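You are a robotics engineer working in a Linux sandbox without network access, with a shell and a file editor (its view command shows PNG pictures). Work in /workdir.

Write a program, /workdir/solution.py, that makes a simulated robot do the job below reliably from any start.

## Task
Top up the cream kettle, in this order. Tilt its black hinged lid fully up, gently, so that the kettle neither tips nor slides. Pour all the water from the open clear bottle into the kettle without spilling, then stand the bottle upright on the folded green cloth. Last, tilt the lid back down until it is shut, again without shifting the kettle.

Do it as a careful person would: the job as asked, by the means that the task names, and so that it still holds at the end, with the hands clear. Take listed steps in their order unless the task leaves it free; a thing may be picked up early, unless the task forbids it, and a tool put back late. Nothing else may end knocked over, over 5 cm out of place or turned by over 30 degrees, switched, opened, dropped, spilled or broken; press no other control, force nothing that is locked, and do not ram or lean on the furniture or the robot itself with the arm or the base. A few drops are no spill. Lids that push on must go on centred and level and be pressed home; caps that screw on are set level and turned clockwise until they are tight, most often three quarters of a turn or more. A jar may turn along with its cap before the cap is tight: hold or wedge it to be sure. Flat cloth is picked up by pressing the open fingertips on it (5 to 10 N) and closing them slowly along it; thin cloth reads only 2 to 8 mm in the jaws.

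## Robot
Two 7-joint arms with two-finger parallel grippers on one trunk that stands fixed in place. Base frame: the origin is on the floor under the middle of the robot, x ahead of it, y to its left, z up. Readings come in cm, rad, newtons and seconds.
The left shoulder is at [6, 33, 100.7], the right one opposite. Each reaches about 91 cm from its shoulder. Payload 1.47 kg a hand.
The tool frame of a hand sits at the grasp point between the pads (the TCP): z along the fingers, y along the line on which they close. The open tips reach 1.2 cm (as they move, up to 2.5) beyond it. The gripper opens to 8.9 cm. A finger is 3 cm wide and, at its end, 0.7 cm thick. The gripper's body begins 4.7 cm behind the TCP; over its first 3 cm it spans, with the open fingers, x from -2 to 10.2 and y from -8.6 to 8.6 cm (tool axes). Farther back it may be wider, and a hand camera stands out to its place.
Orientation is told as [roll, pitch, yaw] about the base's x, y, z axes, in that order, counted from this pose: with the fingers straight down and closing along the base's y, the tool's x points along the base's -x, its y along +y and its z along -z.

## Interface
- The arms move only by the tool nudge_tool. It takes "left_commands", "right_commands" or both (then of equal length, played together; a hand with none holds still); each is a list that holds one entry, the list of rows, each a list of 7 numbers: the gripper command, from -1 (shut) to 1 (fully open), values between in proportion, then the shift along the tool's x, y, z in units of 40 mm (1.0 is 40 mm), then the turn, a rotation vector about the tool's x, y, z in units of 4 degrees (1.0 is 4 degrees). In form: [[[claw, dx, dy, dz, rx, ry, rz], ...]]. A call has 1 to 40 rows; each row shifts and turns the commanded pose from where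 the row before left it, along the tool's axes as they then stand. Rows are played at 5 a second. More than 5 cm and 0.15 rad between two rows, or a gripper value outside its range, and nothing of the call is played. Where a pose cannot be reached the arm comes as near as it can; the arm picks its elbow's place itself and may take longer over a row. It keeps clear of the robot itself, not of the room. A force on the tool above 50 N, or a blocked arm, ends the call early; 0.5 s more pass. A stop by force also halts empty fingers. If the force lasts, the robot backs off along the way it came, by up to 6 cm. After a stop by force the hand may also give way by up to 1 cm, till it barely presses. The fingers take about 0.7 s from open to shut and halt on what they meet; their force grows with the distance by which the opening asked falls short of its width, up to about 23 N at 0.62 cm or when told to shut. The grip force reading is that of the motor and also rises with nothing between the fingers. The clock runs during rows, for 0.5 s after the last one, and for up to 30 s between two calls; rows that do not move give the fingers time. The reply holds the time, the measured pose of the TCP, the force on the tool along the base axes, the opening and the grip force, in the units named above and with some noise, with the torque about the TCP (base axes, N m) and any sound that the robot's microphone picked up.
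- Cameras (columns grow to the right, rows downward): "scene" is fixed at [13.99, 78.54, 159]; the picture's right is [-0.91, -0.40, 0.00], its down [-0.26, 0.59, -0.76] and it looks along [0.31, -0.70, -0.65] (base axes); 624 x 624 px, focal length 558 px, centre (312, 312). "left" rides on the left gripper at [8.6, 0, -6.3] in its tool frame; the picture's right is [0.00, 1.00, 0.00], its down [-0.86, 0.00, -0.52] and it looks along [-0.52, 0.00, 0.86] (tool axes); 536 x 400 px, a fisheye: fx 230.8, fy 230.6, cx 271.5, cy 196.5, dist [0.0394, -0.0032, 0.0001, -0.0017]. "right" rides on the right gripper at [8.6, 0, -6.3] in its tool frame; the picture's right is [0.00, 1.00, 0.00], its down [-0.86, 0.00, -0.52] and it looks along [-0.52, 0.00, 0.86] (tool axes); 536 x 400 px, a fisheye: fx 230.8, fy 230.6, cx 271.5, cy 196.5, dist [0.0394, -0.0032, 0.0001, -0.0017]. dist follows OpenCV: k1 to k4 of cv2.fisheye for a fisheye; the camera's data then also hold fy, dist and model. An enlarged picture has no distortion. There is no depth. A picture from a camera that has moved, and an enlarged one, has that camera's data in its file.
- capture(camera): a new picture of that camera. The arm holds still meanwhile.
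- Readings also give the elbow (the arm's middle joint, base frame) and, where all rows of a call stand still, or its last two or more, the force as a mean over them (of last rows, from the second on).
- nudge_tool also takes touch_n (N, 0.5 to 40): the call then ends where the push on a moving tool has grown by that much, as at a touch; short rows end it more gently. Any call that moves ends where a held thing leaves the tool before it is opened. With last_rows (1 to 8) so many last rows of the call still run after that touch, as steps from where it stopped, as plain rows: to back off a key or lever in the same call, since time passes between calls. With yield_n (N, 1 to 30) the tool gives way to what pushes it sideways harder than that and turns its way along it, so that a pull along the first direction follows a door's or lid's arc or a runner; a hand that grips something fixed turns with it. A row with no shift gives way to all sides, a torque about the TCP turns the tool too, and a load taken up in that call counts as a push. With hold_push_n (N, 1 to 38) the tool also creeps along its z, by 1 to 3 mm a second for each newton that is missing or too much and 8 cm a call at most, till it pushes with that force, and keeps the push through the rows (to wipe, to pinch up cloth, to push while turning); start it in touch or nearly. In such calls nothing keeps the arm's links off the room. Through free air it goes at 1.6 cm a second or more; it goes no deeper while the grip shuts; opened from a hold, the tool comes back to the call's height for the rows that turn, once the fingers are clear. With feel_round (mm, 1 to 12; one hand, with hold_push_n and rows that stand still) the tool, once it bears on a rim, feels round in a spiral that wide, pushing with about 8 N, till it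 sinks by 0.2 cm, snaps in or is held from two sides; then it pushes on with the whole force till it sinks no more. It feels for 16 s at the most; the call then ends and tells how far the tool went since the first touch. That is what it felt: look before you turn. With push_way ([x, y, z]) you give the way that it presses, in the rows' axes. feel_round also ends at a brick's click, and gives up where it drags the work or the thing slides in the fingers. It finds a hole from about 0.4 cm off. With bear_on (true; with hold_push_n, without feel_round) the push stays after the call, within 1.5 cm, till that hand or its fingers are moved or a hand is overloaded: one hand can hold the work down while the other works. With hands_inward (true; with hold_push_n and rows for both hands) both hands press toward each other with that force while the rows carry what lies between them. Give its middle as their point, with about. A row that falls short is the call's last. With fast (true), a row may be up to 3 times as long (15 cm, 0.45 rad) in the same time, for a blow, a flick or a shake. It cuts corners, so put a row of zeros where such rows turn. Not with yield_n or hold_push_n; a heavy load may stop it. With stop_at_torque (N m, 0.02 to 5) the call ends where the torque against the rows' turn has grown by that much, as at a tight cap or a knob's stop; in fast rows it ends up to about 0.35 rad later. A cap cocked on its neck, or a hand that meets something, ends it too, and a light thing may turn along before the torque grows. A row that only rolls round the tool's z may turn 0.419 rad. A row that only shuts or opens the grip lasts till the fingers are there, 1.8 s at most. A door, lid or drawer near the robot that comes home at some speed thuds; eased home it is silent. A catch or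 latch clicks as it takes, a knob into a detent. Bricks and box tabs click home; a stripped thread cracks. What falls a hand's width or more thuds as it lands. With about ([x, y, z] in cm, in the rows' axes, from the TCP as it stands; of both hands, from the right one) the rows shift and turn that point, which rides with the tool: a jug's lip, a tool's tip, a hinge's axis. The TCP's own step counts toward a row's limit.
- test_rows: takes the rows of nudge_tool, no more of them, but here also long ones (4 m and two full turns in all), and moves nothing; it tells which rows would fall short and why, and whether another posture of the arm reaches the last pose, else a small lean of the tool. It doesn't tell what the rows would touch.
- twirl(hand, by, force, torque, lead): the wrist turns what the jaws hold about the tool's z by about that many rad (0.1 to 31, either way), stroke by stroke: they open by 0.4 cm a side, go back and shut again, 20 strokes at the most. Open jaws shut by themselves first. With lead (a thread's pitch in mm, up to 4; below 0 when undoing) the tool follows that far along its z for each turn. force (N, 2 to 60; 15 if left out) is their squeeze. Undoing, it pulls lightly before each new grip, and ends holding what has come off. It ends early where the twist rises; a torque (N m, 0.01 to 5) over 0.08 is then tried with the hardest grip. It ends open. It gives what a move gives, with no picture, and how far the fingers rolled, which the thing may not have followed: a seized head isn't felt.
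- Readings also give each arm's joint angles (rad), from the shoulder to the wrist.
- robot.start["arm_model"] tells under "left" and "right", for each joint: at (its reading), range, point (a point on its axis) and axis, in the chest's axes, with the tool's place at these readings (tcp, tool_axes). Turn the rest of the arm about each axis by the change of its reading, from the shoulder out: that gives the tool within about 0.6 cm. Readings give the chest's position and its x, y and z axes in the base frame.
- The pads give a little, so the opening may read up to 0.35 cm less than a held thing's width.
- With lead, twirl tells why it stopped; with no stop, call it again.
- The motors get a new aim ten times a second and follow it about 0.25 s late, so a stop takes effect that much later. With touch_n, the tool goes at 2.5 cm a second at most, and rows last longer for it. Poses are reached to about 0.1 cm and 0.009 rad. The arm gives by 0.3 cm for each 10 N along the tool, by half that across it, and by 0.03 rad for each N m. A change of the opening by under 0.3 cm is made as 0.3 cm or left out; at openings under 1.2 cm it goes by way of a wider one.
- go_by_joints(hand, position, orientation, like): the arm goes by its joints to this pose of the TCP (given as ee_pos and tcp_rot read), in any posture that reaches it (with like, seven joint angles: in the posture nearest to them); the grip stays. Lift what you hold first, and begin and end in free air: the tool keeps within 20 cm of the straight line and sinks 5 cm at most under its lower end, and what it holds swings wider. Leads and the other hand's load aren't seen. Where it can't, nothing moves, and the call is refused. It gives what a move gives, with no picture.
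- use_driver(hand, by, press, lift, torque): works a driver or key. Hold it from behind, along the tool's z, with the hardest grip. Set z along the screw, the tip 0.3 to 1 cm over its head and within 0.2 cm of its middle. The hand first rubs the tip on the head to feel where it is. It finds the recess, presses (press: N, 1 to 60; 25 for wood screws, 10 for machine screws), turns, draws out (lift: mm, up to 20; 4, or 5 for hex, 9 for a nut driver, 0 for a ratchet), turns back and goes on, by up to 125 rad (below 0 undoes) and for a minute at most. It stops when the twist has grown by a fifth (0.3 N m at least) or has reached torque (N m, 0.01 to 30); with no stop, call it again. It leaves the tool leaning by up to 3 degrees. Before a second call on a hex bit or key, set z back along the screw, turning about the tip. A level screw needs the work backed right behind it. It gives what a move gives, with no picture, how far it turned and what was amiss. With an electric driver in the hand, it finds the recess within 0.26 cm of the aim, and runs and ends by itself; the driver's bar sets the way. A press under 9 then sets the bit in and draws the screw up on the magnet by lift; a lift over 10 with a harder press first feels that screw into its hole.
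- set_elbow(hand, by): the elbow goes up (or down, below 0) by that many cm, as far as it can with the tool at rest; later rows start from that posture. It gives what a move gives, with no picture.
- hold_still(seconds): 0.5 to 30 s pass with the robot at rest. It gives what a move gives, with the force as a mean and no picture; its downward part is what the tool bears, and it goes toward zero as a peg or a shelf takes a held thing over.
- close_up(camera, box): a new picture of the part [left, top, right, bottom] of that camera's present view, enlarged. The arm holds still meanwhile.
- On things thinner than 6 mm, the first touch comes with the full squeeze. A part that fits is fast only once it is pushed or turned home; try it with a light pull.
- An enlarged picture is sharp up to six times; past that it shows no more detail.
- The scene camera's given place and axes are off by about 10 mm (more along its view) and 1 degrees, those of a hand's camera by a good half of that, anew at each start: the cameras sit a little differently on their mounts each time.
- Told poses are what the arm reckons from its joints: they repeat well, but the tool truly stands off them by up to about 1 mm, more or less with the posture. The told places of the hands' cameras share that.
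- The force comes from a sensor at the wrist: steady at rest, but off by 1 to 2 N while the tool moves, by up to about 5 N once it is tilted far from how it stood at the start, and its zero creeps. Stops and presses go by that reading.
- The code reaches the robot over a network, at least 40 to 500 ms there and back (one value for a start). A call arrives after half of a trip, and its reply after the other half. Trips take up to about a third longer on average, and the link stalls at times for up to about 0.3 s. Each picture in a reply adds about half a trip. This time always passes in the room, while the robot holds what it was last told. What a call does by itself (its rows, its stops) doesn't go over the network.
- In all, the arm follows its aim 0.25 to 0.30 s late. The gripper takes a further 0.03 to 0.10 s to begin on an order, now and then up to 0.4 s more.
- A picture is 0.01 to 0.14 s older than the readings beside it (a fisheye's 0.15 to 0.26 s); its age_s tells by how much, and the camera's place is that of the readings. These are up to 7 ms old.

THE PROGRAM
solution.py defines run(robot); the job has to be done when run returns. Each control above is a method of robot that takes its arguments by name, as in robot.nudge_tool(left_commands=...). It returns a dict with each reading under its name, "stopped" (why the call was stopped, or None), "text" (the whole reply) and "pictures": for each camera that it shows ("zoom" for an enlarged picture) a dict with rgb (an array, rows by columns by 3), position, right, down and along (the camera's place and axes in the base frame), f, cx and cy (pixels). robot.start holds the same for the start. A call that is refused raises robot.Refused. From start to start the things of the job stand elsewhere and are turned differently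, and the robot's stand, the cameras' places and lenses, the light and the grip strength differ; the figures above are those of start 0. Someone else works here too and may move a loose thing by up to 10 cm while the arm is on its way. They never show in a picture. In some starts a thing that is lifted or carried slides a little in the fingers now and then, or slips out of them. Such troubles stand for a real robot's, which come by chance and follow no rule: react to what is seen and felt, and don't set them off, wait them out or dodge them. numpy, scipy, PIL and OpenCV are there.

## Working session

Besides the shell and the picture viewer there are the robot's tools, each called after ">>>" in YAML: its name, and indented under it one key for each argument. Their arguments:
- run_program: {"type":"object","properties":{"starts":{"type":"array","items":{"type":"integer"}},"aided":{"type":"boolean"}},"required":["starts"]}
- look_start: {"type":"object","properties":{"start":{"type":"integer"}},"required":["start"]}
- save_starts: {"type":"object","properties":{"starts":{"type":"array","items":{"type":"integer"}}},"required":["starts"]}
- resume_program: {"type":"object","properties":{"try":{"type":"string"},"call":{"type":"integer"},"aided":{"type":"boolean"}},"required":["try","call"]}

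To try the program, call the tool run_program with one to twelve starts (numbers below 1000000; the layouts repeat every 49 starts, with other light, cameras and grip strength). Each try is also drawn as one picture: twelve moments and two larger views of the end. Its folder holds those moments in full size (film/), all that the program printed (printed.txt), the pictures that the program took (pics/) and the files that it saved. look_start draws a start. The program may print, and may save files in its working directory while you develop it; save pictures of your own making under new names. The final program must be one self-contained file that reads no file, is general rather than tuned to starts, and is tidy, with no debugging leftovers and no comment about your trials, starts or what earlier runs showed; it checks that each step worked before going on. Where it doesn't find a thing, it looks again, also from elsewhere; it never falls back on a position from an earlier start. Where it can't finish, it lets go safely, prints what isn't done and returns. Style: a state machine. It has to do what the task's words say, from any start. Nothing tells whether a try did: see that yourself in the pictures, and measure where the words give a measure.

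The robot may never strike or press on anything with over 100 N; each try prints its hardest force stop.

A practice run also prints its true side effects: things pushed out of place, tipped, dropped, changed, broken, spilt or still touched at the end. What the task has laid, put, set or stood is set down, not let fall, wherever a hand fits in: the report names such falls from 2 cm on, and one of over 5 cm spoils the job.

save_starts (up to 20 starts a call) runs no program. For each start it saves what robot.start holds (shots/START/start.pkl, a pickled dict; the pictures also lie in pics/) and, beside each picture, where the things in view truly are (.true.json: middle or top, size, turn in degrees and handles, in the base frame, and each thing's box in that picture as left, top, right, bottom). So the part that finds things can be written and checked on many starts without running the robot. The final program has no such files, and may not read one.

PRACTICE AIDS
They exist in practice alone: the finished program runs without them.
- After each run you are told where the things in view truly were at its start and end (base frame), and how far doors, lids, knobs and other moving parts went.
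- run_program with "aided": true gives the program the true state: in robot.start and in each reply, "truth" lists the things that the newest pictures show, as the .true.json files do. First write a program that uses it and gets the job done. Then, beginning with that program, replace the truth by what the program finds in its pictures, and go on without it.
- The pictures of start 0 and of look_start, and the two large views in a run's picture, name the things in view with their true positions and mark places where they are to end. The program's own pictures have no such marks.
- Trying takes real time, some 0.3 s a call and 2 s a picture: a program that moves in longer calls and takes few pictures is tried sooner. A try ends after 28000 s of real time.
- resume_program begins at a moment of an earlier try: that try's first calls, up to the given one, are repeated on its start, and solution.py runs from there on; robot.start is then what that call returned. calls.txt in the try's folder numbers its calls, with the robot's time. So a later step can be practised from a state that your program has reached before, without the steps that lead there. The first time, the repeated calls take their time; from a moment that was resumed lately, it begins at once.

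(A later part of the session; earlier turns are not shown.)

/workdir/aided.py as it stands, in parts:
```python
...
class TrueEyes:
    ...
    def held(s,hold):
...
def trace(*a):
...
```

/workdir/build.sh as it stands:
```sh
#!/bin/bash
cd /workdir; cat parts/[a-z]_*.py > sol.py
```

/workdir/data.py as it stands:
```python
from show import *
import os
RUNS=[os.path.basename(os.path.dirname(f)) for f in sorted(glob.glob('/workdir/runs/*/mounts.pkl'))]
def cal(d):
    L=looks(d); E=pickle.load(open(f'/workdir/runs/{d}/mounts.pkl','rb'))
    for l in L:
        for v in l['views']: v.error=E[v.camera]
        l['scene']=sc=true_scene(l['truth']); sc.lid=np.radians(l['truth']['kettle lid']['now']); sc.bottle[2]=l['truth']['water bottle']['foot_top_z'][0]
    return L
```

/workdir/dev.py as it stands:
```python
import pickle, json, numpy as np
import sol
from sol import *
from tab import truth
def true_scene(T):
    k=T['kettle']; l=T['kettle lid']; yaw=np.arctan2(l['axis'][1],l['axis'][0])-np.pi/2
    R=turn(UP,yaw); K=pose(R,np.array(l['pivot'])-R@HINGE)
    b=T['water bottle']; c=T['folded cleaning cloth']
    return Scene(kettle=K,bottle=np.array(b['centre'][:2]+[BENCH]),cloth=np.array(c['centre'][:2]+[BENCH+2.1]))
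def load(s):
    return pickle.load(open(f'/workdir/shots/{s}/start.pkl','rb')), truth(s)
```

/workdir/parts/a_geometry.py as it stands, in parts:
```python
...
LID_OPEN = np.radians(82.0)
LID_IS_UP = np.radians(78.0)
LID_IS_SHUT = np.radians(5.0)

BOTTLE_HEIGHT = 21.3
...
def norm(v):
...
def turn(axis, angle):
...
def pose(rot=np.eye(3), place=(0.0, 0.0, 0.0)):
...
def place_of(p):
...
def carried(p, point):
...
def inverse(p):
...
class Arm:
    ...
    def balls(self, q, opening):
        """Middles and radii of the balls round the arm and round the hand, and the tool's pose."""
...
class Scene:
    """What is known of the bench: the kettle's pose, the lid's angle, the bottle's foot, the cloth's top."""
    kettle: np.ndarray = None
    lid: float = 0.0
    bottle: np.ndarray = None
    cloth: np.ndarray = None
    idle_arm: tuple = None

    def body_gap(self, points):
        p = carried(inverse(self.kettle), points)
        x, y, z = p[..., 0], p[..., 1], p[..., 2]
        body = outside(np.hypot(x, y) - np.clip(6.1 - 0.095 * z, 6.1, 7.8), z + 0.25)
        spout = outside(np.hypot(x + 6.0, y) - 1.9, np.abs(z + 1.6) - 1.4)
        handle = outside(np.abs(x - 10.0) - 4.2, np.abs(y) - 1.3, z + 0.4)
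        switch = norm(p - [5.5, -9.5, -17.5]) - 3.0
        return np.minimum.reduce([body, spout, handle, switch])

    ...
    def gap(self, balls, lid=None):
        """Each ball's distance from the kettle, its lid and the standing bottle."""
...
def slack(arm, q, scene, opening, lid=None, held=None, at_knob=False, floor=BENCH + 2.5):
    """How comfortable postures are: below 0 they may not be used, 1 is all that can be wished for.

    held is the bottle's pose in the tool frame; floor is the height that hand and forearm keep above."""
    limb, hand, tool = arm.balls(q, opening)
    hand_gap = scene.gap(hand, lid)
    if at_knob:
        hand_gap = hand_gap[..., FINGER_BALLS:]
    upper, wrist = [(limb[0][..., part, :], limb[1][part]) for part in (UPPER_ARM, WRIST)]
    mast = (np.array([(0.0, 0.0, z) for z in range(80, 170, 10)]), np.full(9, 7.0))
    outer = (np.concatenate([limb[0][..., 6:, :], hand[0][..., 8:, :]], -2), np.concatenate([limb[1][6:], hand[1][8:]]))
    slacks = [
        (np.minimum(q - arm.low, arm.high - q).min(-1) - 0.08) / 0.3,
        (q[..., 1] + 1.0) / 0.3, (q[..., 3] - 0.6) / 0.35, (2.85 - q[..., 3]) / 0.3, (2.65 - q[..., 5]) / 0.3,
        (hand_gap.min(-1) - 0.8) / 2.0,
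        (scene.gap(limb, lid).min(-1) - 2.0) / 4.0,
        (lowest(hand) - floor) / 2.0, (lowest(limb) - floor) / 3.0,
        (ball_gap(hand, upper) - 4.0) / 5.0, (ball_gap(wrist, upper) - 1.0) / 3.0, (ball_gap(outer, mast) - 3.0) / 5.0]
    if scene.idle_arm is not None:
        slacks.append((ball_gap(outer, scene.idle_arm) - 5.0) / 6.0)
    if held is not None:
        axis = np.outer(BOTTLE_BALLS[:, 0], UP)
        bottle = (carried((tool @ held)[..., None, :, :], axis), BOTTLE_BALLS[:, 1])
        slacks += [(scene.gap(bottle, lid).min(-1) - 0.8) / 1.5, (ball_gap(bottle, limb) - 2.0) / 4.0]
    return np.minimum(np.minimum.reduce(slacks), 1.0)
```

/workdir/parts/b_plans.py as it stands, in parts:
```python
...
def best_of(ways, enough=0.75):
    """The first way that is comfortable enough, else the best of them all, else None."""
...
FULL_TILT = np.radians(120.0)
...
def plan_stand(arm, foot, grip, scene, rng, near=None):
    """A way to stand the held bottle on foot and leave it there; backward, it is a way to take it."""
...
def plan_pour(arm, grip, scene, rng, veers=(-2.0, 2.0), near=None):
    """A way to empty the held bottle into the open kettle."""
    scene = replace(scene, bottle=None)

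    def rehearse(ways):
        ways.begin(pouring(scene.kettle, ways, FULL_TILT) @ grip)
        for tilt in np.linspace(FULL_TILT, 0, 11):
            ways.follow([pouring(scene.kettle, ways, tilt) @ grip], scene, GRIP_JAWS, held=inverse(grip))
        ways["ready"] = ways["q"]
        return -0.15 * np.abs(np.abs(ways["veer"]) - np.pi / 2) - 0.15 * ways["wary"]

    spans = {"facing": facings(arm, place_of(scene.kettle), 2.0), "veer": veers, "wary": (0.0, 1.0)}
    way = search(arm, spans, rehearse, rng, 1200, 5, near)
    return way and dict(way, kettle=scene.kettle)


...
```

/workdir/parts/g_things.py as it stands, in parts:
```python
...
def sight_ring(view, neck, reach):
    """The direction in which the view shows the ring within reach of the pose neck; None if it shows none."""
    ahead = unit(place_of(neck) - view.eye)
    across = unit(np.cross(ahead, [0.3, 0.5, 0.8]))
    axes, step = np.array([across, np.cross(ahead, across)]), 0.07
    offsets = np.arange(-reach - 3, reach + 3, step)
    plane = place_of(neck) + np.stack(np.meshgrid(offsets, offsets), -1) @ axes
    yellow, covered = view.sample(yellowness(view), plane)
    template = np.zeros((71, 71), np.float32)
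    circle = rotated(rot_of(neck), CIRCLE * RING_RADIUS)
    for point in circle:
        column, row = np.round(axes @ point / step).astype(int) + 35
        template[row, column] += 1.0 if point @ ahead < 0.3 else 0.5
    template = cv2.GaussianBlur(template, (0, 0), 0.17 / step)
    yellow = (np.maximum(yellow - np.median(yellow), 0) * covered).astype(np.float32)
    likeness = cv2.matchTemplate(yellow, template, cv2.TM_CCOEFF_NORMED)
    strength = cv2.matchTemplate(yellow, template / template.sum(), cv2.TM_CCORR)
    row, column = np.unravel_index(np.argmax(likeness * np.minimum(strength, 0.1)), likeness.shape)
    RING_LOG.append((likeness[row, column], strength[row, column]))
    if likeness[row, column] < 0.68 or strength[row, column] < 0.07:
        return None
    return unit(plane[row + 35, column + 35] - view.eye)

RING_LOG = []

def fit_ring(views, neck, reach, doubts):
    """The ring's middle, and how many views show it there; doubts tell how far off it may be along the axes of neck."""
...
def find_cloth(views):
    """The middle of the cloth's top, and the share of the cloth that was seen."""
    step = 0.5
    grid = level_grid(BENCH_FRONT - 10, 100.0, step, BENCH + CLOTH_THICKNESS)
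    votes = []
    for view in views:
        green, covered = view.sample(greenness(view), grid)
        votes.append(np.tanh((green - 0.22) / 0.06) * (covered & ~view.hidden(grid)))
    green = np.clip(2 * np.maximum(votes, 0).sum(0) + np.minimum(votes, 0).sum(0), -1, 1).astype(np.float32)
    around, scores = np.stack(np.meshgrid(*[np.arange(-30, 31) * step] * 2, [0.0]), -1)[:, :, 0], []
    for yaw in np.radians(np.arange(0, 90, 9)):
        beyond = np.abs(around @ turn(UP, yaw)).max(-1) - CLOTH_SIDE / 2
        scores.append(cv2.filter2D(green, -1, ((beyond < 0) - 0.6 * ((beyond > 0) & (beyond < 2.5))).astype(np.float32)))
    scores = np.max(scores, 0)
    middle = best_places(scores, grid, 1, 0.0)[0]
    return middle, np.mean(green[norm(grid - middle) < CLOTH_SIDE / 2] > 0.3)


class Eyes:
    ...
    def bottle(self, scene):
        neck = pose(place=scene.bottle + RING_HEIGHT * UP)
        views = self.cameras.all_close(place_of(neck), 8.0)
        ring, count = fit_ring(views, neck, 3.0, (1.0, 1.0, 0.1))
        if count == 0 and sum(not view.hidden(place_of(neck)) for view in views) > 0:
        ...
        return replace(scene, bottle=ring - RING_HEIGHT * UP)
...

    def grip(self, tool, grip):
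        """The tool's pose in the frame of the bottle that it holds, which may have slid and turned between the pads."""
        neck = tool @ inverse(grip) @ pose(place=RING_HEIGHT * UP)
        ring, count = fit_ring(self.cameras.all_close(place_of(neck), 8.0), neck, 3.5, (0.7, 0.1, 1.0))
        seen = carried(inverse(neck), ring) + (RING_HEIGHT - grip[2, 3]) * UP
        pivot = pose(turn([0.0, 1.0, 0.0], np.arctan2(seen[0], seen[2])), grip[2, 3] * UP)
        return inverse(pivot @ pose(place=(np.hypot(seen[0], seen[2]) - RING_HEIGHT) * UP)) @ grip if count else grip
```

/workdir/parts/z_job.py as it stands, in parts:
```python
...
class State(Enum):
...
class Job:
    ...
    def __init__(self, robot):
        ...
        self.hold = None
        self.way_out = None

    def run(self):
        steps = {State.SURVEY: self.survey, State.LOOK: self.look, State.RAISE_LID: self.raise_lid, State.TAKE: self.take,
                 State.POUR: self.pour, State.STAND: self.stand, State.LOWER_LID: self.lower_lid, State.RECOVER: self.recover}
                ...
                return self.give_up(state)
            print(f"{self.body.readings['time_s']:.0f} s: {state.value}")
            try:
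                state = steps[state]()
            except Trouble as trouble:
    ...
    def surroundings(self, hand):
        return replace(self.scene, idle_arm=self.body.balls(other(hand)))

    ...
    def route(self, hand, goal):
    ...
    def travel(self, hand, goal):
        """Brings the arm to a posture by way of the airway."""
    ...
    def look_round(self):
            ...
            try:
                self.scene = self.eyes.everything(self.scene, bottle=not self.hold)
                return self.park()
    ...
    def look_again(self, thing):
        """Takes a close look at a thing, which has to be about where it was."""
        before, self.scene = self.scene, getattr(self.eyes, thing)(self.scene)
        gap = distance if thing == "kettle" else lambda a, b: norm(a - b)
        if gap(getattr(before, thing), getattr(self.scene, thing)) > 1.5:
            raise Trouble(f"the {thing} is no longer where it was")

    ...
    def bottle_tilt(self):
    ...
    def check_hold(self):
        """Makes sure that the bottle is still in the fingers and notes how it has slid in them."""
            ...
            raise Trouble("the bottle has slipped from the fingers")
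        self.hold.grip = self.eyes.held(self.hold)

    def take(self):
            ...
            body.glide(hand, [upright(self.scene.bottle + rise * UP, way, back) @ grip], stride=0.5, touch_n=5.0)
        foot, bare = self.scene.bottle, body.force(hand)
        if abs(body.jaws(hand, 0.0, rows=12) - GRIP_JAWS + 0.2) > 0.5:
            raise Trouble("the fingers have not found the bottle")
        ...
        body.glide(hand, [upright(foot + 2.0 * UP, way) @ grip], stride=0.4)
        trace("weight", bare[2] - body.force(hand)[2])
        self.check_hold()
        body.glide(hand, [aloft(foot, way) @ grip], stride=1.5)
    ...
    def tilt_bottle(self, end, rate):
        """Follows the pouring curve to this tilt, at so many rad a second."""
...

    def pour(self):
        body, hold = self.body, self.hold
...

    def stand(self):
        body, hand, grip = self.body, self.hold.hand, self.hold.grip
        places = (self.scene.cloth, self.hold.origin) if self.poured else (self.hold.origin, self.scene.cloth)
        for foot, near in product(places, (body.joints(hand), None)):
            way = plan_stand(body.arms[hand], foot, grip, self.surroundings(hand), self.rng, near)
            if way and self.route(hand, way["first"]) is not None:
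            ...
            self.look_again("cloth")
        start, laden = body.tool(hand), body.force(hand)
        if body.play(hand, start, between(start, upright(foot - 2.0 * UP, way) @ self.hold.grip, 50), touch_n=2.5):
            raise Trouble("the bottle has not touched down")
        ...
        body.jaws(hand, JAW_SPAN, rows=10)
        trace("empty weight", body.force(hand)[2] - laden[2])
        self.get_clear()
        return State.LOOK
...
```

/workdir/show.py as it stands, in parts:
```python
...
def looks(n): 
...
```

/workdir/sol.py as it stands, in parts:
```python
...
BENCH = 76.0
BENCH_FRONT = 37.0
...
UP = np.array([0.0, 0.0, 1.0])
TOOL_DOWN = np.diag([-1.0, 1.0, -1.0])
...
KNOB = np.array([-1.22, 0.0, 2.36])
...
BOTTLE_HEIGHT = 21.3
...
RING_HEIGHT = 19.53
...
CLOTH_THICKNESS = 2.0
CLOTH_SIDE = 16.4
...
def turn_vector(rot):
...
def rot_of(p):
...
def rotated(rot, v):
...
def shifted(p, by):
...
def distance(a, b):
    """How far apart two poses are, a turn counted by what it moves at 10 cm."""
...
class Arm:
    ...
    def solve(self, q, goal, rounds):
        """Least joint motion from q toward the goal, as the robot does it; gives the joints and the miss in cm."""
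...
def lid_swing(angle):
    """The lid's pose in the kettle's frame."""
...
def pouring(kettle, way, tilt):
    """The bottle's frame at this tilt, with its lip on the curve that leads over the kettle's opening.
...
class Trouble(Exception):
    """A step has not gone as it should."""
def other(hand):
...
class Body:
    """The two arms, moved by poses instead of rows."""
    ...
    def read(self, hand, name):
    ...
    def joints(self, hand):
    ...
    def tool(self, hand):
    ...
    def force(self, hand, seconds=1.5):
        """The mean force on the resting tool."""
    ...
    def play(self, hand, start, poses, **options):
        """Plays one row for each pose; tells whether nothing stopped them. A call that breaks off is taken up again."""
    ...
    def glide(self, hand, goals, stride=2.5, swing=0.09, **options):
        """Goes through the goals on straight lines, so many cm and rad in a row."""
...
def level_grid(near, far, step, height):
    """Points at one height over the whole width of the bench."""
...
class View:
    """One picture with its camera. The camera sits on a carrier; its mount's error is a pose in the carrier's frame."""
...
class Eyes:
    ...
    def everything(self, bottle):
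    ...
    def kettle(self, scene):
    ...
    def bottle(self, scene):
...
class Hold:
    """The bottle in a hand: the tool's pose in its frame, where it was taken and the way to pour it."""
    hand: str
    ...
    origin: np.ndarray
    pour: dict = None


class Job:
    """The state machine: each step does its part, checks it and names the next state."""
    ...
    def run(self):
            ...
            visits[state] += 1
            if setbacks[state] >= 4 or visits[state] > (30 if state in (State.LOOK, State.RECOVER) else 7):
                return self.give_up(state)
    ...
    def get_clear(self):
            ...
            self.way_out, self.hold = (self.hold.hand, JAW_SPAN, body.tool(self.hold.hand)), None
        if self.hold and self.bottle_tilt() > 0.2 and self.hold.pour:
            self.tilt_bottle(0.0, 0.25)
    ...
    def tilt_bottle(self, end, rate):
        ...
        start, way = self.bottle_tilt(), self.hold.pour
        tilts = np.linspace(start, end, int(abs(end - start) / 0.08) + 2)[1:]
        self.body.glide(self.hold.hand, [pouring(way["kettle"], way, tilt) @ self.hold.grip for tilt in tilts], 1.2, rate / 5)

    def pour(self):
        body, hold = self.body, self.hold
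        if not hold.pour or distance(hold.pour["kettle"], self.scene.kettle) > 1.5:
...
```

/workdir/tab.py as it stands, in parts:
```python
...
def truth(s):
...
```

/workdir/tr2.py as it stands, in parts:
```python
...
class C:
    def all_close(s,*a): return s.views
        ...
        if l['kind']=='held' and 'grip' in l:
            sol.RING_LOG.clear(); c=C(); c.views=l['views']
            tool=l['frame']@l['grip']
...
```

View /workdir/view/a.png

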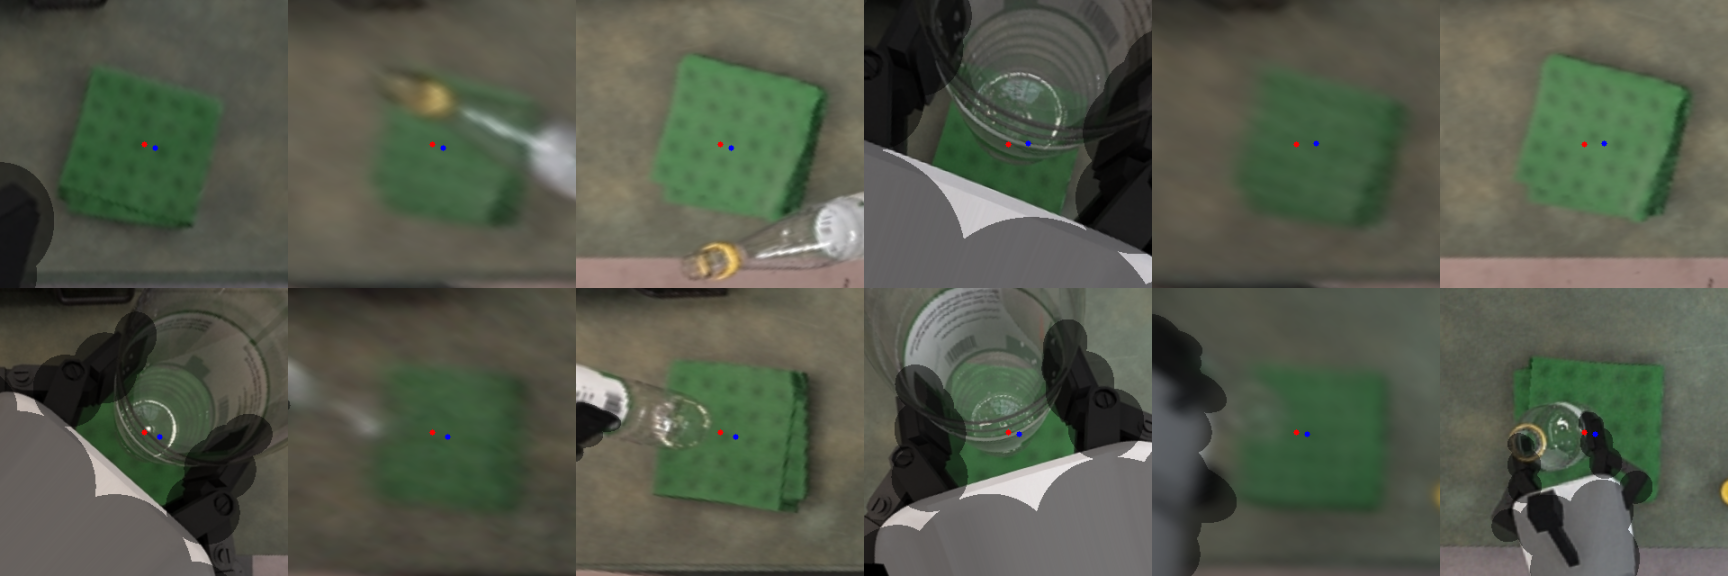

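```bash
cd /workdir; python - <<'EOF'
import re
p='parts/g_things.py'; s=open(p).read()
s=s.replace("grid = level_grid(BENCH_FRONT - 10, 100.0, step, BENCH + CLOTH_THICKNESS)","grid = level_grid(BENCH_FRONT - 10, 100.0, step, BENCH + CLOTH_THICKNESS / 2)")
s=s.replace("return middle, np.mean(green[norm(grid - middle) < CLOTH_SIDE / 2] > 0.3)","return middle + CLOTH_THICKNESS / 2 * UP, np.mean(green[norm(grid - middle) < CLOTH_SIDE / 2] > 0.3)")
s=s.replace("    RING_LOG.append((likeness[row, column], strength[row, column]))\n","").replace("\nRING_LOG = []\n","\n")
s=s.replace("fit_ring(views, neck, 3.0, (1.0, 1.0, 0.1))","fit_ring(views, neck, 3.0, (1.0, 1.0, 0.2))")
a=s.index("    def grip(self")
s=s[:a]+'''    def grip(self, tool, grip):
        """The tool's pose in the frame of the bottle that it holds, which may have slid and turned between the pads."""
        neck = tool @ inverse(grip) @ pose(place=RING_HEIGHT * UP)
        ring, _ = fit_ring(self.cameras.all_close(place_of(neck), 8.0), neck, 3.5, (0.7, 0.1, 1.0))
        slide = carried(inverse(neck), ring) * [1.0, 0.0, 1.0]
        lean = pose(turn([0.0, 1.0, 0.0], 0.35 * slide[0] / (RING_HEIGHT - grip[2, 3])), slide)
        return pose(place=RING_HEIGHT * UP) @ inverse(lean) @ pose(place=-RING_HEIGHT * UP) @ grip
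'''
open(p,'w').write(s)
EOF
./build.sh; python tc.py; sed -i "s/sol.RING_LOG.clear(); //; s/,' '.join(f'{v.camera\[0\]}.*$/)/" tr2.py; OMP_NUM_THREADS=1 python tr2.py | grep -E "start(1|6|21) "
```

```text
{'name': 'folded cleaning cloth', 'centre': [64.9, 37.2, 77.0], 'size': [16.1, 16.8, 2.0], 'yaw': -104.0, 'tilt': 0, 'foot_top_z': [75.9, 78.1]} [65. 37. 78.] 0.978698224852071
{'name': 'folded cleaning cloth', 'centre': [64.9, 37.2, 77.0], 'size': [16.1, 16.8, 2.0], 'yaw': -104.0, 'tilt': 0, 'foot_top_z': [75.9, 78.1]} [65.  36.5 78. ] 0.9609467455621302
{'name': 'folded cleaning cloth', 'centre': [56.0, 39.8, 77.0], 'size': [16.1, 16.8, 2.0], 'yaw': -5.0, 'tilt': 0, 'foot_top_z': [75.9, 78.1]} [56. 39. 78.] 0.8568047337278106
{'name': 'folded cleaning cloth', 'centre': [64.8, 16.7, 77.0], 'size': [16.1, 16.8, 2.0], 'yaw': 178.0, 'tilt': 0, 'foot_top_z': [75.9, 78.1]} [65.  16.5 78. ] 0.808284023668639
start1 14 was [-0.09  0.01  0.08] now [-0.08  0.01  0.23] tilt 0.2 0.2 0
start1 15 was [ 0.05 -0.    0.38] now [-0.15 -0.    0.19] tilt 0.0 0.6 1
start1 17 was [ 0.17 -0.    1.03] now [-0.39 -0.    0.09] tilt 31.5 31.4 31
start1 19 was [0.18 0.02 1.03] now [-0.34  0.02  0.25] tilt 57.1 57.0 57
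start1 21 was [ 0.18 -0.05  1.03] now [-0.36 -0.05  0.39] tilt 120.0 119.8 120
start1 22 was [ 1.55 -0.01  1.86] now [ 0.05 -0.01  0.29] tilt 0.1 4.5 4
start1 24 was [1.53 0.05 1.85] now [-0.08  0.05 -0.13] tilt 0.1 4.9 4
start21 14 was [-0.04 -0.01  0.06] now [ 0.16 -0.01  0.2 ] tilt 0.2 0.5 0
start21 15 was [0.01 0.05 0.14] now [0.1  0.05 0.34] tilt 0.1 0.4 0
start21 17 was [-0.05 -0.03  0.13] now [ 0.26 -0.03  0.33] tilt 31.5 32.3 32
start21 19 was [-0.1  -0.08  0.09] now [ 0.16 -0.08  0.39] tilt 57.1 57.8 57
start21 21 was [-0.08  0.02  0.04] now [-0.    0.02  0.49] tilt 119.8 120.0 120
start21 22 was [ 0.   -0.01  0.1 ] now [ 0.27 -0.01  0.24] tilt 0.1 0.8 0
start21 24 was [-0.01 -0.01  0.14] now [ 0.2  -0.01  0.19] tilt 0.1 0.7 0
start21 33 was [-0.1   0.14  0.08] now [0.2  0.14 0.09] tilt 0.5 0.8 1
start21 34 was [-0.03  0.11  0.06] now [ 0.29  0.11 -0.21] tilt 0.3 0.9 1
start21 36 was [-0.11  0.14  0.12] now [ 0.18  0.14 -0.18] tilt 0.2 0.9 0
start6 14 was [ 0.02 -0.01  1.67] now [ 0.01 -0.01  0.18] tilt 0.3 0.3 0
start6 15 was [0.17 0.   1.73] now [-0.04  0.    0.29] tilt 0.2 0.6 0
start6 17 was [ 0.1  -0.04  1.78] now [-0.16 -0.04  0.41] tilt 31.5 31.5 31
start6 19 was [ 0.13 -0.    1.77] now [-0.14 -0.    0.39] tilt 57.2 57.2 57
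start6 21 was [0.2  0.   1.82] now [-0.14  0.    0.52] tilt 120.0 119.9 120
start6 22 was [0.39 0.01 2.15] now [-0.06  0.01  0.23] tilt 0.1 1.7 2
start6 24 was [ 0.39 -0.    2.16] now [-0.04 -0.    0.26] tilt 0.0 1.5 2
```

```bash
cd /workdir; cat > solution.py <<'EOF'
import sys; sys.path.insert(0,'/workdir')
from sol import *
def run(robot):
    b=Body(robot); h='right'; a=b.arms[h]
    print(a.low,a.high)
    t=b.tool(h)
    b.glide(h,[pose(turn([0,1,0],-0.6)@TOOL_DOWN,[55,-40,125])])
    for i in range(26):
        goal=shifted(b.tool(h),[1.0,0,0]); q,miss=a.solve(b.joints(h),goal,6)
        ok=b.play(h,b.tool(h),[goal,goal])
        print(np.round(place_of(b.tool(h)),2),round(float(distance(b.tool(h),goal)),2),b.joints(h),np.round(q[3],2),ok)
EOF
```

```text
(no output)
```

>>> run_program:
  starts: [0]
  aided: true

```text
start 0: the program ran to its end; ended at 29 s after 27 calls; force stops 0; side effects: none; picture: runs/025_start0/film.png
truly, at the start (base frame, cm): kettle lid middle [69.1, -16.2, 96.0], turned to -0.0 degrees (shut 0.0, open 82.0); water bottle middle [48.3, 10.7, 86.6], turned -123.0 degrees; kettle middle [68.0, -13.8, 85.9], turned 116.0 degrees; folded cleaning cloth middle [49.7, 36.2, 77.0], turned -25.0 degrees
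truly, at the end (base frame, cm): kettle lid middle [69.1, -16.2, 96.0], turned to -0.0 degrees (shut 0.0, open 82.0); water bottle middle [48.3, 10.7, 86.6], turned -123.0 degrees; kettle middle [68.0, -13.8, 85.9], turned 116.0 degrees; folded cleaning cloth middle [49.7, 36.2, 77.0], turned -25.0 degrees
truly, parts that move: kettle lid turns from 0 (shut) to 82 (open) degrees: -0 at the start, -0 to -0 on the way, -0 at the end
[-3.05433 -2.02458 -3.05433 -0.05236 -3.05433 -1.65806 -3.05433] [3.05433 2.05949 3.05433 3.15905 3.05433 3.10669 3.05433]
[ 55.99 -39.94 124.99] 0.07 [-0.71  -0.309  0.415  1.751  0.311  1.105  2.808] 1.75 True
[ 57.01 -39.91 125.05] 0.07 [-0.712 -0.274  0.433  1.717  0.29   1.1    2.826] 1.72 True
[ 57.98 -39.96 125.  ] 0.08 [-0.712 -0.239  0.449  1.689  0.271  1.091  2.843] 1.69 True
[ 59.   -39.91 125.01] 0.07 [-0.712 -0.204  0.466  1.658  0.248  1.086  2.862] 1.66 True
[ 60.01 -39.94 124.99] 0.06 [-0.71  -0.168  0.48   1.627  0.222  1.08   2.882] 1.63 True
[ 61.01 -39.9  125.03] 0.08 [-0.709 -0.127  0.496  1.59   0.194  1.079  2.904] 1.59 True
[ 62.   -39.91 125.  ] 0.05 [-0.703 -0.091  0.51   1.557  0.166  1.077  2.925] 1.56 True
[ 63.02 -39.91 125.05] 0.07 [-0.695 -0.049  0.524  1.517  0.133  1.079  2.948] 1.52 True
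[ 64.02 -39.94 125.06] 0.03 [-0.684 -0.007  0.534  1.475  0.099  1.08   2.971] 1.48 True
[ 65.03 -39.98 125.03] 0.07 [-0.672  0.035  0.541  1.435  0.066  1.084  2.993] 1.43 True
[ 66.   -39.94 125.05] 0.07 [-0.656  0.075  0.548  1.393  0.031  1.089  3.014] 1.39 True
[ 67.01 -39.97 125.02] 0.06 [-6.370e-01  1.190e-01  5.530e-01  1.346e+00 -3.000e-03  1.098e+00
  3.035e+00] 1.35 True
[ 68.   -39.92 125.03] 0.05 [-0.614  0.162  0.555  1.297 -0.037  1.108  3.054] 1.3 True
[ 69.   -39.91 125.11] 0.08 [-0.518  0.202  0.466  1.239 -0.045  1.122  3.06 ] 1.24 True
[ 70.01 -39.88 125.06] 0.06 [-0.496  0.246  0.464  1.183 -0.073  1.138  3.074] 1.18 True
[ 70.99 -39.92 125.07] 0.05 [-0.375  0.281  0.33   1.122 -0.045  1.154  3.061] 1.12 True
[ 72.06 -39.95 125.09] 0.08 [-0.356  0.335  0.326  1.049 -0.066  1.176  3.07 ] 1.05 True
[ 73.02 -39.93 125.12] 0.06 [-0.286  0.38   0.248  0.972 -0.047  1.199  3.061] 0.97 True
[ 74.04 -39.93 125.1 ] 0.05 [-0.265  0.44   0.243  0.883 -0.063  1.23   3.067] 0.88 True
[ 75.03 -39.97 125.09] 0.04 [-0.243  0.51   0.236  0.773 -0.079  1.271  3.07 ] 0.76 True
[ 76.   -39.95 125.06] 0.05 [-0.211  0.606  0.227  0.613 -0.096  1.335  3.072] 0.59 True
[ 76.56 -39.91 125.11] 0.48 [-0.169  0.731  0.206  0.386 -0.105  1.429  3.067] 0.53 True
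[ 76.57 -39.91 124.99] 1.02 [-0.169  0.731  0.206  0.389 -0.105  1.429  3.067] 0.47 True
[ 76.67 -39.87 124.93] 0.9 [-0.169  0.73   0.204  0.393 -0.105  1.426  3.067] 0.27 True
[ 76.67 -39.88 124.93] 1.0 [-0.169  0.73   0.204  0.393 -0.105  1.426  3.067] 0.76 True
[ 76.73 -39.82 124.79] 0.95 [-0.168  0.731  0.204  0.394 -0.105  1.424  3.068] 0.77 True
```

```bash
cd /workdir; python - <<'EOF'
p='parts/a_geometry.py'; s=open(p).read()
s=s.replace("LID_IS_UP = np.radians(78.0)\n","LID_IS_UP = np.radians(78.0)\nLID_FALLS = np.radians(72.0)\n")
s=s.replace('''    """What is known of the bench: the kettle's pose, the lid's angle, the bottle's foot, the cloth's top."""''','''    """What is known of the bench: the kettle's pose, the lid's angle, the bottle's foot, the cloth's top.

    For planning it also holds the balls round the idle arm, and the share of the margins that may be given up."""''')
s=s.replace("    idle_arm: tuple = None\n","    idle_arm: tuple = None\n    leeway: float = 0.0\n")
s=s.replace("return np.minimum(np.minimum.reduce(slacks), 1.0)","return np.minimum(np.minimum.reduce(slacks) + scene.leeway, 1.0)")
open(p,'w').write(s)

p='parts/b_plans.py'; s=open(p).read()
s=s.replace("return way and dict(way, kettle=scene.kettle)","return way and dict(way, kettle=scene.kettle, grip=grip)")
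open(p,'w').write(s)

p='parts/z_job.py'; s=open(p).read()
def rep(a,b):
    global s
    assert s.count(a)==1,(a,s.count(a)); s=s.replace(a,b)
rep("        self.way_out = None\n\n    def run","        self.way_out = None\n        self.leeway = 0.0\n\n    def run")
rep('''            print(f"{self.body.readings['time_s']:.0f} s: {state.value}")
''','''            print(f"{self.body.readings['time_s']:.0f} s: {state.value}")
            self.leeway = 0.08 * setbacks[state]
''')
rep("idle_arm=self.body.balls(other(hand)))","idle_arm=self.body.balls(other(hand)), leeway=self.leeway)")
rep("self.eyes.everything(self.scene, bottle=not self.hold)","self.eyes.everything(bottle=not self.hold)")
rep('''        gap = distance if thing == "kettle" else lambda a, b: norm(a - b)
        if gap(getattr(before, thing), getattr(self.scene, thing)) > 1.5:
''','''        was, now = getattr(before, thing), getattr(self.scene, thing)
        if (distance(was, now) if thing == "kettle" else norm(now - was)) > (2.5 if thing == "cloth" else 1.5):
''')
rep("self.hold.grip = self.eyes.held(self.hold)","self.hold.grip = self.eyes.grip(self.body.tool(self.hold.hand), self.hold.grip)")
rep('''        foot, bare = self.scene.bottle, body.force(hand)
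''','''        foot = self.scene.bottle
        self.look_again("bottle")
''')
rep('''        trace("weight", bare[2] - body.force(hand)[2])
''','')
a=s.index("    def pour(self):"); b=s.index("    def stand(self):")
s=s[:a]+'''    def pour_is_outdated(self):
        """Whether the kettle, or the bottle in the fingers, has moved since the pouring was planned."""
        way = self.hold.pour
        return not way or max(distance(way["kettle"], self.scene.kettle), distance(way["grip"], self.hold.grip)) > 1.5

    def pour(self):
        body, hold = self.body, self.hold
        self.check_hold()
        if self.pour_is_outdated():
            hold.pour = best_of(plan_pour(body.arms[hold.hand], hold.grip, self.surroundings(hold.hand), self.rng, veers,
                                          body.joints(hold.hand)) for veers in ((-2.0, 0.0), (0.0, 2.0)))
        if not hold.pour or self.route(hold.hand, hold.pour["ready"]) is None:
            return State.STAND
        self.travel(hold.hand, hold.pour["ready"])
        for tilt, rate in ((0.55, 0.2), (1.0, 0.2), (FULL_TILT, 0.07)):
            self.check_hold()
            self.look_again("kettle")
            if self.scene.lid < LID_FALLS:
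                raise Trouble("the lid is no longer up")
            if self.pour_is_outdated():
                raise Trouble("the bottle has slid in the fingers")
            hold.pour["kettle"] = self.scene.kettle
            self.tilt_bottle(tilt, rate)
        self.drain()
        self.poured = True
        self.tilt_bottle(0.0, 0.25)
        return State.STAND

    def drain(self):
        """Holds the bottle mouth down until it gets no lighter."""
        load = self.body.force(self.hold.hand, 2.0)[2]
        for _ in range(6):
            before, load = load, self.body.force(self.hold.hand, 2.0)[2]
            if load - before < 0.06:
                self.check_hold()
                if self.bottle_tilt() > FULL_TILT - 0.15:
                    return
                self.tilt_bottle(FULL_TILT, 0.07)
        raise Trouble("the bottle has not run empty")

'''+s[b:]
rep('''        body, hand, grip = self.body, self.hold.hand, self.hold.grip
        places''','''        body, hand = self.body, self.hold.hand
        self.check_hold()
        places''')
rep("way = plan_stand(body.arms[hand], foot, grip, self.surroundings(hand), self.rng, near)","way = plan_stand(body.arms[hand], foot, self.hold.grip, self.surroundings(hand), self.rng, near)")
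rep('''        start, laden = body.tool(hand), body.force(hand)
''','''        start = body.tool(hand)
''')
rep('''        trace("empty weight", body.force(hand)[2] - laden[2])
''','')
open(p,'w').write(s)
EOF
./build.sh; cat t.py; cat tab.py | head -30
```

```text
from dev import *
import time,sys
D=np.degrees
for s in list(map(int,sys.argv[2:]) if sys.argv[2:] else range(49))[int(sys.argv[1])::2]:
    d,T=load(s); sc=true_scene(T); rng=np.random.default_rng(0); t=time.time(); A={h:Arm(h,d) for h in HANDS}
    w=best_of(plan_lid(A[h],sc,rng,slip) for slip in (0,1.2) for h in ('right','left'))
    out=f"lid {w['hand'][0]} {w['score']:.2f} sp{D(wrap(w['spin'])):4.0f} ln{D(w['lean']):3.0f} sl{D(w['slip']):3.0f}" if w else 'lid -'
    sc.lid=LID_OPEN
    w=best_of(plan_take_and_pour(A[h],bottle_grip(*g),v,sc,rng) for g in GRIPS for h in HANDS for v in ((-2,0),(0,2)))
    if w:
        y=w['pour']; c=plan_stand(A[w['hand']],sc.cloth,w['grip'],sc,rng,y['ready'])
        r=c and plan_route(A[w['hand']],y['ready'],c['first'],replace(sc,bottle=None),rng,inverse(w['grip'])) is not None
        out+=f" | {w['hand'][0]} {w['score']:.2f} h{w['grip'][2,3]} tf{D(w['facing']):4.0f} f{D(y['facing']):4.0f} v{D(y['veer']):4.0f} w{y['wary']:.1f} set {c and round(c['score'],2)} {r} {y['ready'].round(1)}"
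    print(f"{s:2d}",place_of(sc.kettle)[:2].round(0),f"{T['kettle']['yaw']:4.0f}",out,round(time.time()-t),flush=True)
import pickle, json, numpy as np
def truth(s):
    T={}
    for c in ['scene','left','right']:
        for t in json.load(open(f'/workdir/shots/{s}/pics/000_{c}.true.json'))['things']:
            T.setdefault(t['name'],dict(t,cams=[]))['cams'].append(c[0])
    return T
if __name__=='__main__':
  for s in range(60):
    T=truth(s); d=pickle.load(open(f'/workdir/shots/{s}/start.pkl','rb'))
    k=T.get('kettle',{});b=T.get('water bottle',{});c=T.get('folded cleaning cloth',{});l=T.get('kettle lid',{})
    print(s,'K',k.get('centre'),k.get('size'),k.get('yaw'),''.join(k.get('cams',[])),'knob',l.get('handles'),l.get('shut_open'),'B',b.get('centre'),b.get('size'),''.join(b.get('cams',[])),'C',c.get('centre'),c.get('size'),c.get('yaw'),''.join(c.get('cams',[])), [n for n in T if n not in('kettle','water bottle','folded cleaning cloth','kettle lid')])
  for s in range(60):
    d=pickle.load(open(f'/workdir/shots/{s}/start.pkl','rb'))
    print(s,d['left_ee_pos'],d['left_tcp_rot'],d['right_ee_pos'],d['right_tcp_rot'],d['chest position'],d['pictures']['scene']['position'],d['pictures']['scene']['along'],d['pictures']['scene']['f'],d['pictures']['left']['f'])
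```

```bash
cd /workdir; df -h . | tail -1; du -sh runs runs/024_start1 runs/024_start1/*; python - <<'EOF'
p='parts/z_job.py'; s=open(p).read()
def rep(a,b):
    global s
    assert s.count(a)==1,(a,s.count(a)); s=s.replace(a,b)
rep('''where it was taken and the way to pour it."""''','''where it was taken, the way to pour it and whether it is on it."""''')
rep("    pour: dict = None\n","    pour: dict = None\n    tipped: bool = False\n")
rep("if self.hold and self.bottle_tilt() > 0.2 and self.hold.pour:","if self.hold and self.hold.tipped:")
rep('''        tilts = np.linspace(start, end, int(abs(end - start) / 0.08) + 2)[1:]
        self.body.glide(self.hold.hand, [pouring(way["kettle"], way, tilt) @ self.hold.grip for tilt in tilts], 1.2, rate / 5)
''','''        tilts = np.linspace(start, end, int(abs(end - start) / 0.08) + 2)[1:]
        self.hold.tipped = True
        self.body.glide(self.hold.hand, [pouring(way["kettle"], way, tilt) @ self.hold.grip for tilt in tilts], 1.2, rate / 5)
        self.hold.tipped = end > 0
''')
rep("if setbacks[state] >= 4 or visits[state] > (30 if state in (State.LOOK, State.RECOVER) else 7):","if setbacks[state] >= 5 or visits[state] > (40 if state in (State.LOOK, State.RECOVER) else 9):")
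open(p,'w').write(s)
EOF
./build.sh; cp aided.py aided_old.py; cat > aided.py <<'EOF'
"""Development harness: logging robot and logging eyes (the program itself never sees the truth)."""
import pickle, numpy as np, cv2, traceback
import sol
from sol import *
from dev import true_scene
D=np.degrees; OUT=[]; JOB=[]
def say(*a):
    if not OUT: OUT.append(open('trace.txt','w'))
    print(*a,file=OUT[0],flush=True)
class Log:
    def __init__(s,robot): s.r=robot; s.start=robot.start; s.Refused=robot.Refused; s.log=[]; s.truth={}; s.note(robot.start); s.looks=[]
    def note(s,rep):
        now={t['name']:t for t in rep.get('truth',[])}
        for n,t in now.items():
            if n in s.truth and n in('kettle','folded cleaning cloth','water bottle') and norm(np.array(t['centre'])-s.truth[n]['centre'])>0.45 and not (n=='water bottle' and JOB and JOB[0].hold): say('   [truth]',JOB[0].body.readings['time_s'],n,'moved',s.truth[n]['centre'],'->',t['centre'],t.get('tilt'))
        s.truth.update(now)
    def __getattr__(s,n):
        f=getattr(s.r,n)
        def g(**k):
            try: rep=f(**k)
            except s.Refused as e: say('   [refused]',n,str(e)[:100]); raise
            s.note(rep); s.log.append((n,k,{a:b for a,b in rep.items() if a not in('pictures',)})); return rep
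        return g
    def save(s): pickle.dump(s.log,open('log.pkl','wb')); pickle.dump(s.looks,open('looks.pkl','wb'))
def pack(v): return dict(camera=v.camera,carrier=v.carrier,arms=v.arms,error=v.error,picture=dict(v.picture,rgb=cv2.imencode('.png',np.ascontiguousarray(v.picture['rgb']))[1]))
def unpack(d): return View(d['camera'],dict(d['picture'],rgb=cv2.imdecode(d['picture']['rgb'],1)),d['carrier'],d['arms'],d['error'])
TAKEN=[]
class LogCameras(Cameras):
    def wide(s,c): v=super().wide(c); TAKEN.append(v); return v
    def close(s,*a):
        v=super().close(*a)
        if v and not (TAKEN and TAKEN[-1] is v): TAKEN.append(v)
        return v
def logged(name):
    def g(s,*a,**k):
        TAKEN.clear(); r=s.cameras.body.robot; res=None; msg=''
        try:
            res=getattr(Eyes,name)(s,*a,**k); return res
        except Trouble as t: msg='TROUBLE '+str(t); raise
        finally:
            r.looks.append(dict(kind=name,views=[pack(v) for v in (a[0] if name=='calibrate' else TAKEN)],truth=dict(r.truth),time=JOB[0].body.readings['time_s'],args=None if name=='calibrate' else a,result=res))
            if name=='calibrate': pickle.dump(s.cameras.errors,open('mounts.pkl','wb'))
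            try: msg+=errors(name,res,a,r.truth) if r.truth and res is not None else ''
            except KeyError as e: msg+=f'no truth {e}'
            say('    eye',len(r.looks)-1,name,msg)
    return g
def errors(name,res,a,T):
    sc=true_scene(T); t=T['water bottle']; sc.bottle[2]=t['foot_top_z'][0]; out=[]
    if name=='grip':
        b=a[0]@inverse(res); return f"{fmt(rotated(rot_of(b).T,carried(b,BOTTLE_HEIGHT/2*UP)-t['centre']))} tilt {D(np.arccos(min(1,b[2,2]))):.0f}/{t['tilt']} grip {fmt(place_of(res))}"
    if name in('everything','kettle'): out.append(f"K{fmt(carried(res.kettle@lid_swing(res.lid),KNOB)-T['kettle lid']['handles'][0])} yaw{D(turn_vector(rot_of(inverse(sc.kettle)@res.kettle)))[2]:.1f} lid{D(res.lid):.1f}/{T['kettle lid']['now']}")
    if name in('everything','bottle') and res.bottle is not None: out.append('B'+fmt(res.bottle-sc.bottle))
    if name in('everything','cloth'): out.append('C'+fmt(res.cloth-sc.cloth))
    return ' '.join(out)
LogEyes=type('LogEyes',(Eyes,),{n:logged(n) for n in('calibrate','everything','kettle','bottle','cloth','grip')})
def fmt(x):
    if isinstance(x,dict): return '{'+' '.join(f'{k}:{fmt(v)}' for k,v in x.items() if k in('hand','score','spin','lean','slip','facing','veer','wary','pour'))+'}'
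    if isinstance(x,str) or x is None: return str(x)
    return np.array2string(np.round(x,2),suppress_small=True)
def trace(*a):
    t=JOB[0].body.robot.truth; extra=''
    if a[0]=='route' and np.abs(a[2]-a[3]).max()<0.15: return
    if a[0]=='swing' and t: extra=f"lid {t['kettle lid']['now']} {t['kettle']['centre']} {t['kettle']['yaw']} {t['kettle']['tilt']}"
    say('   ',*map(fmt,a),extra)
def both(*a):
    say(*a)
    if a[0].startswith(('  ','Could','The')): print(*a)
def run(robot):
    robot=Log(robot); sol.trace=trace; sol.print=both; sol.Eyes=LogEyes; sol.Cameras=LogCameras
    try:
        JOB.append(Job(robot)); JOB[0].run()
    finally: robot.save()
EOF
cat > solution.py <<'EOF'
import sys; sys.path.insert(0,'/workdir')
import aided
def run(robot): aided.run(robot)
EOF
python -c "import aided"
```

```text
/dev/vda        252G  2.7G   79G   4% /
1.1G	runs
```

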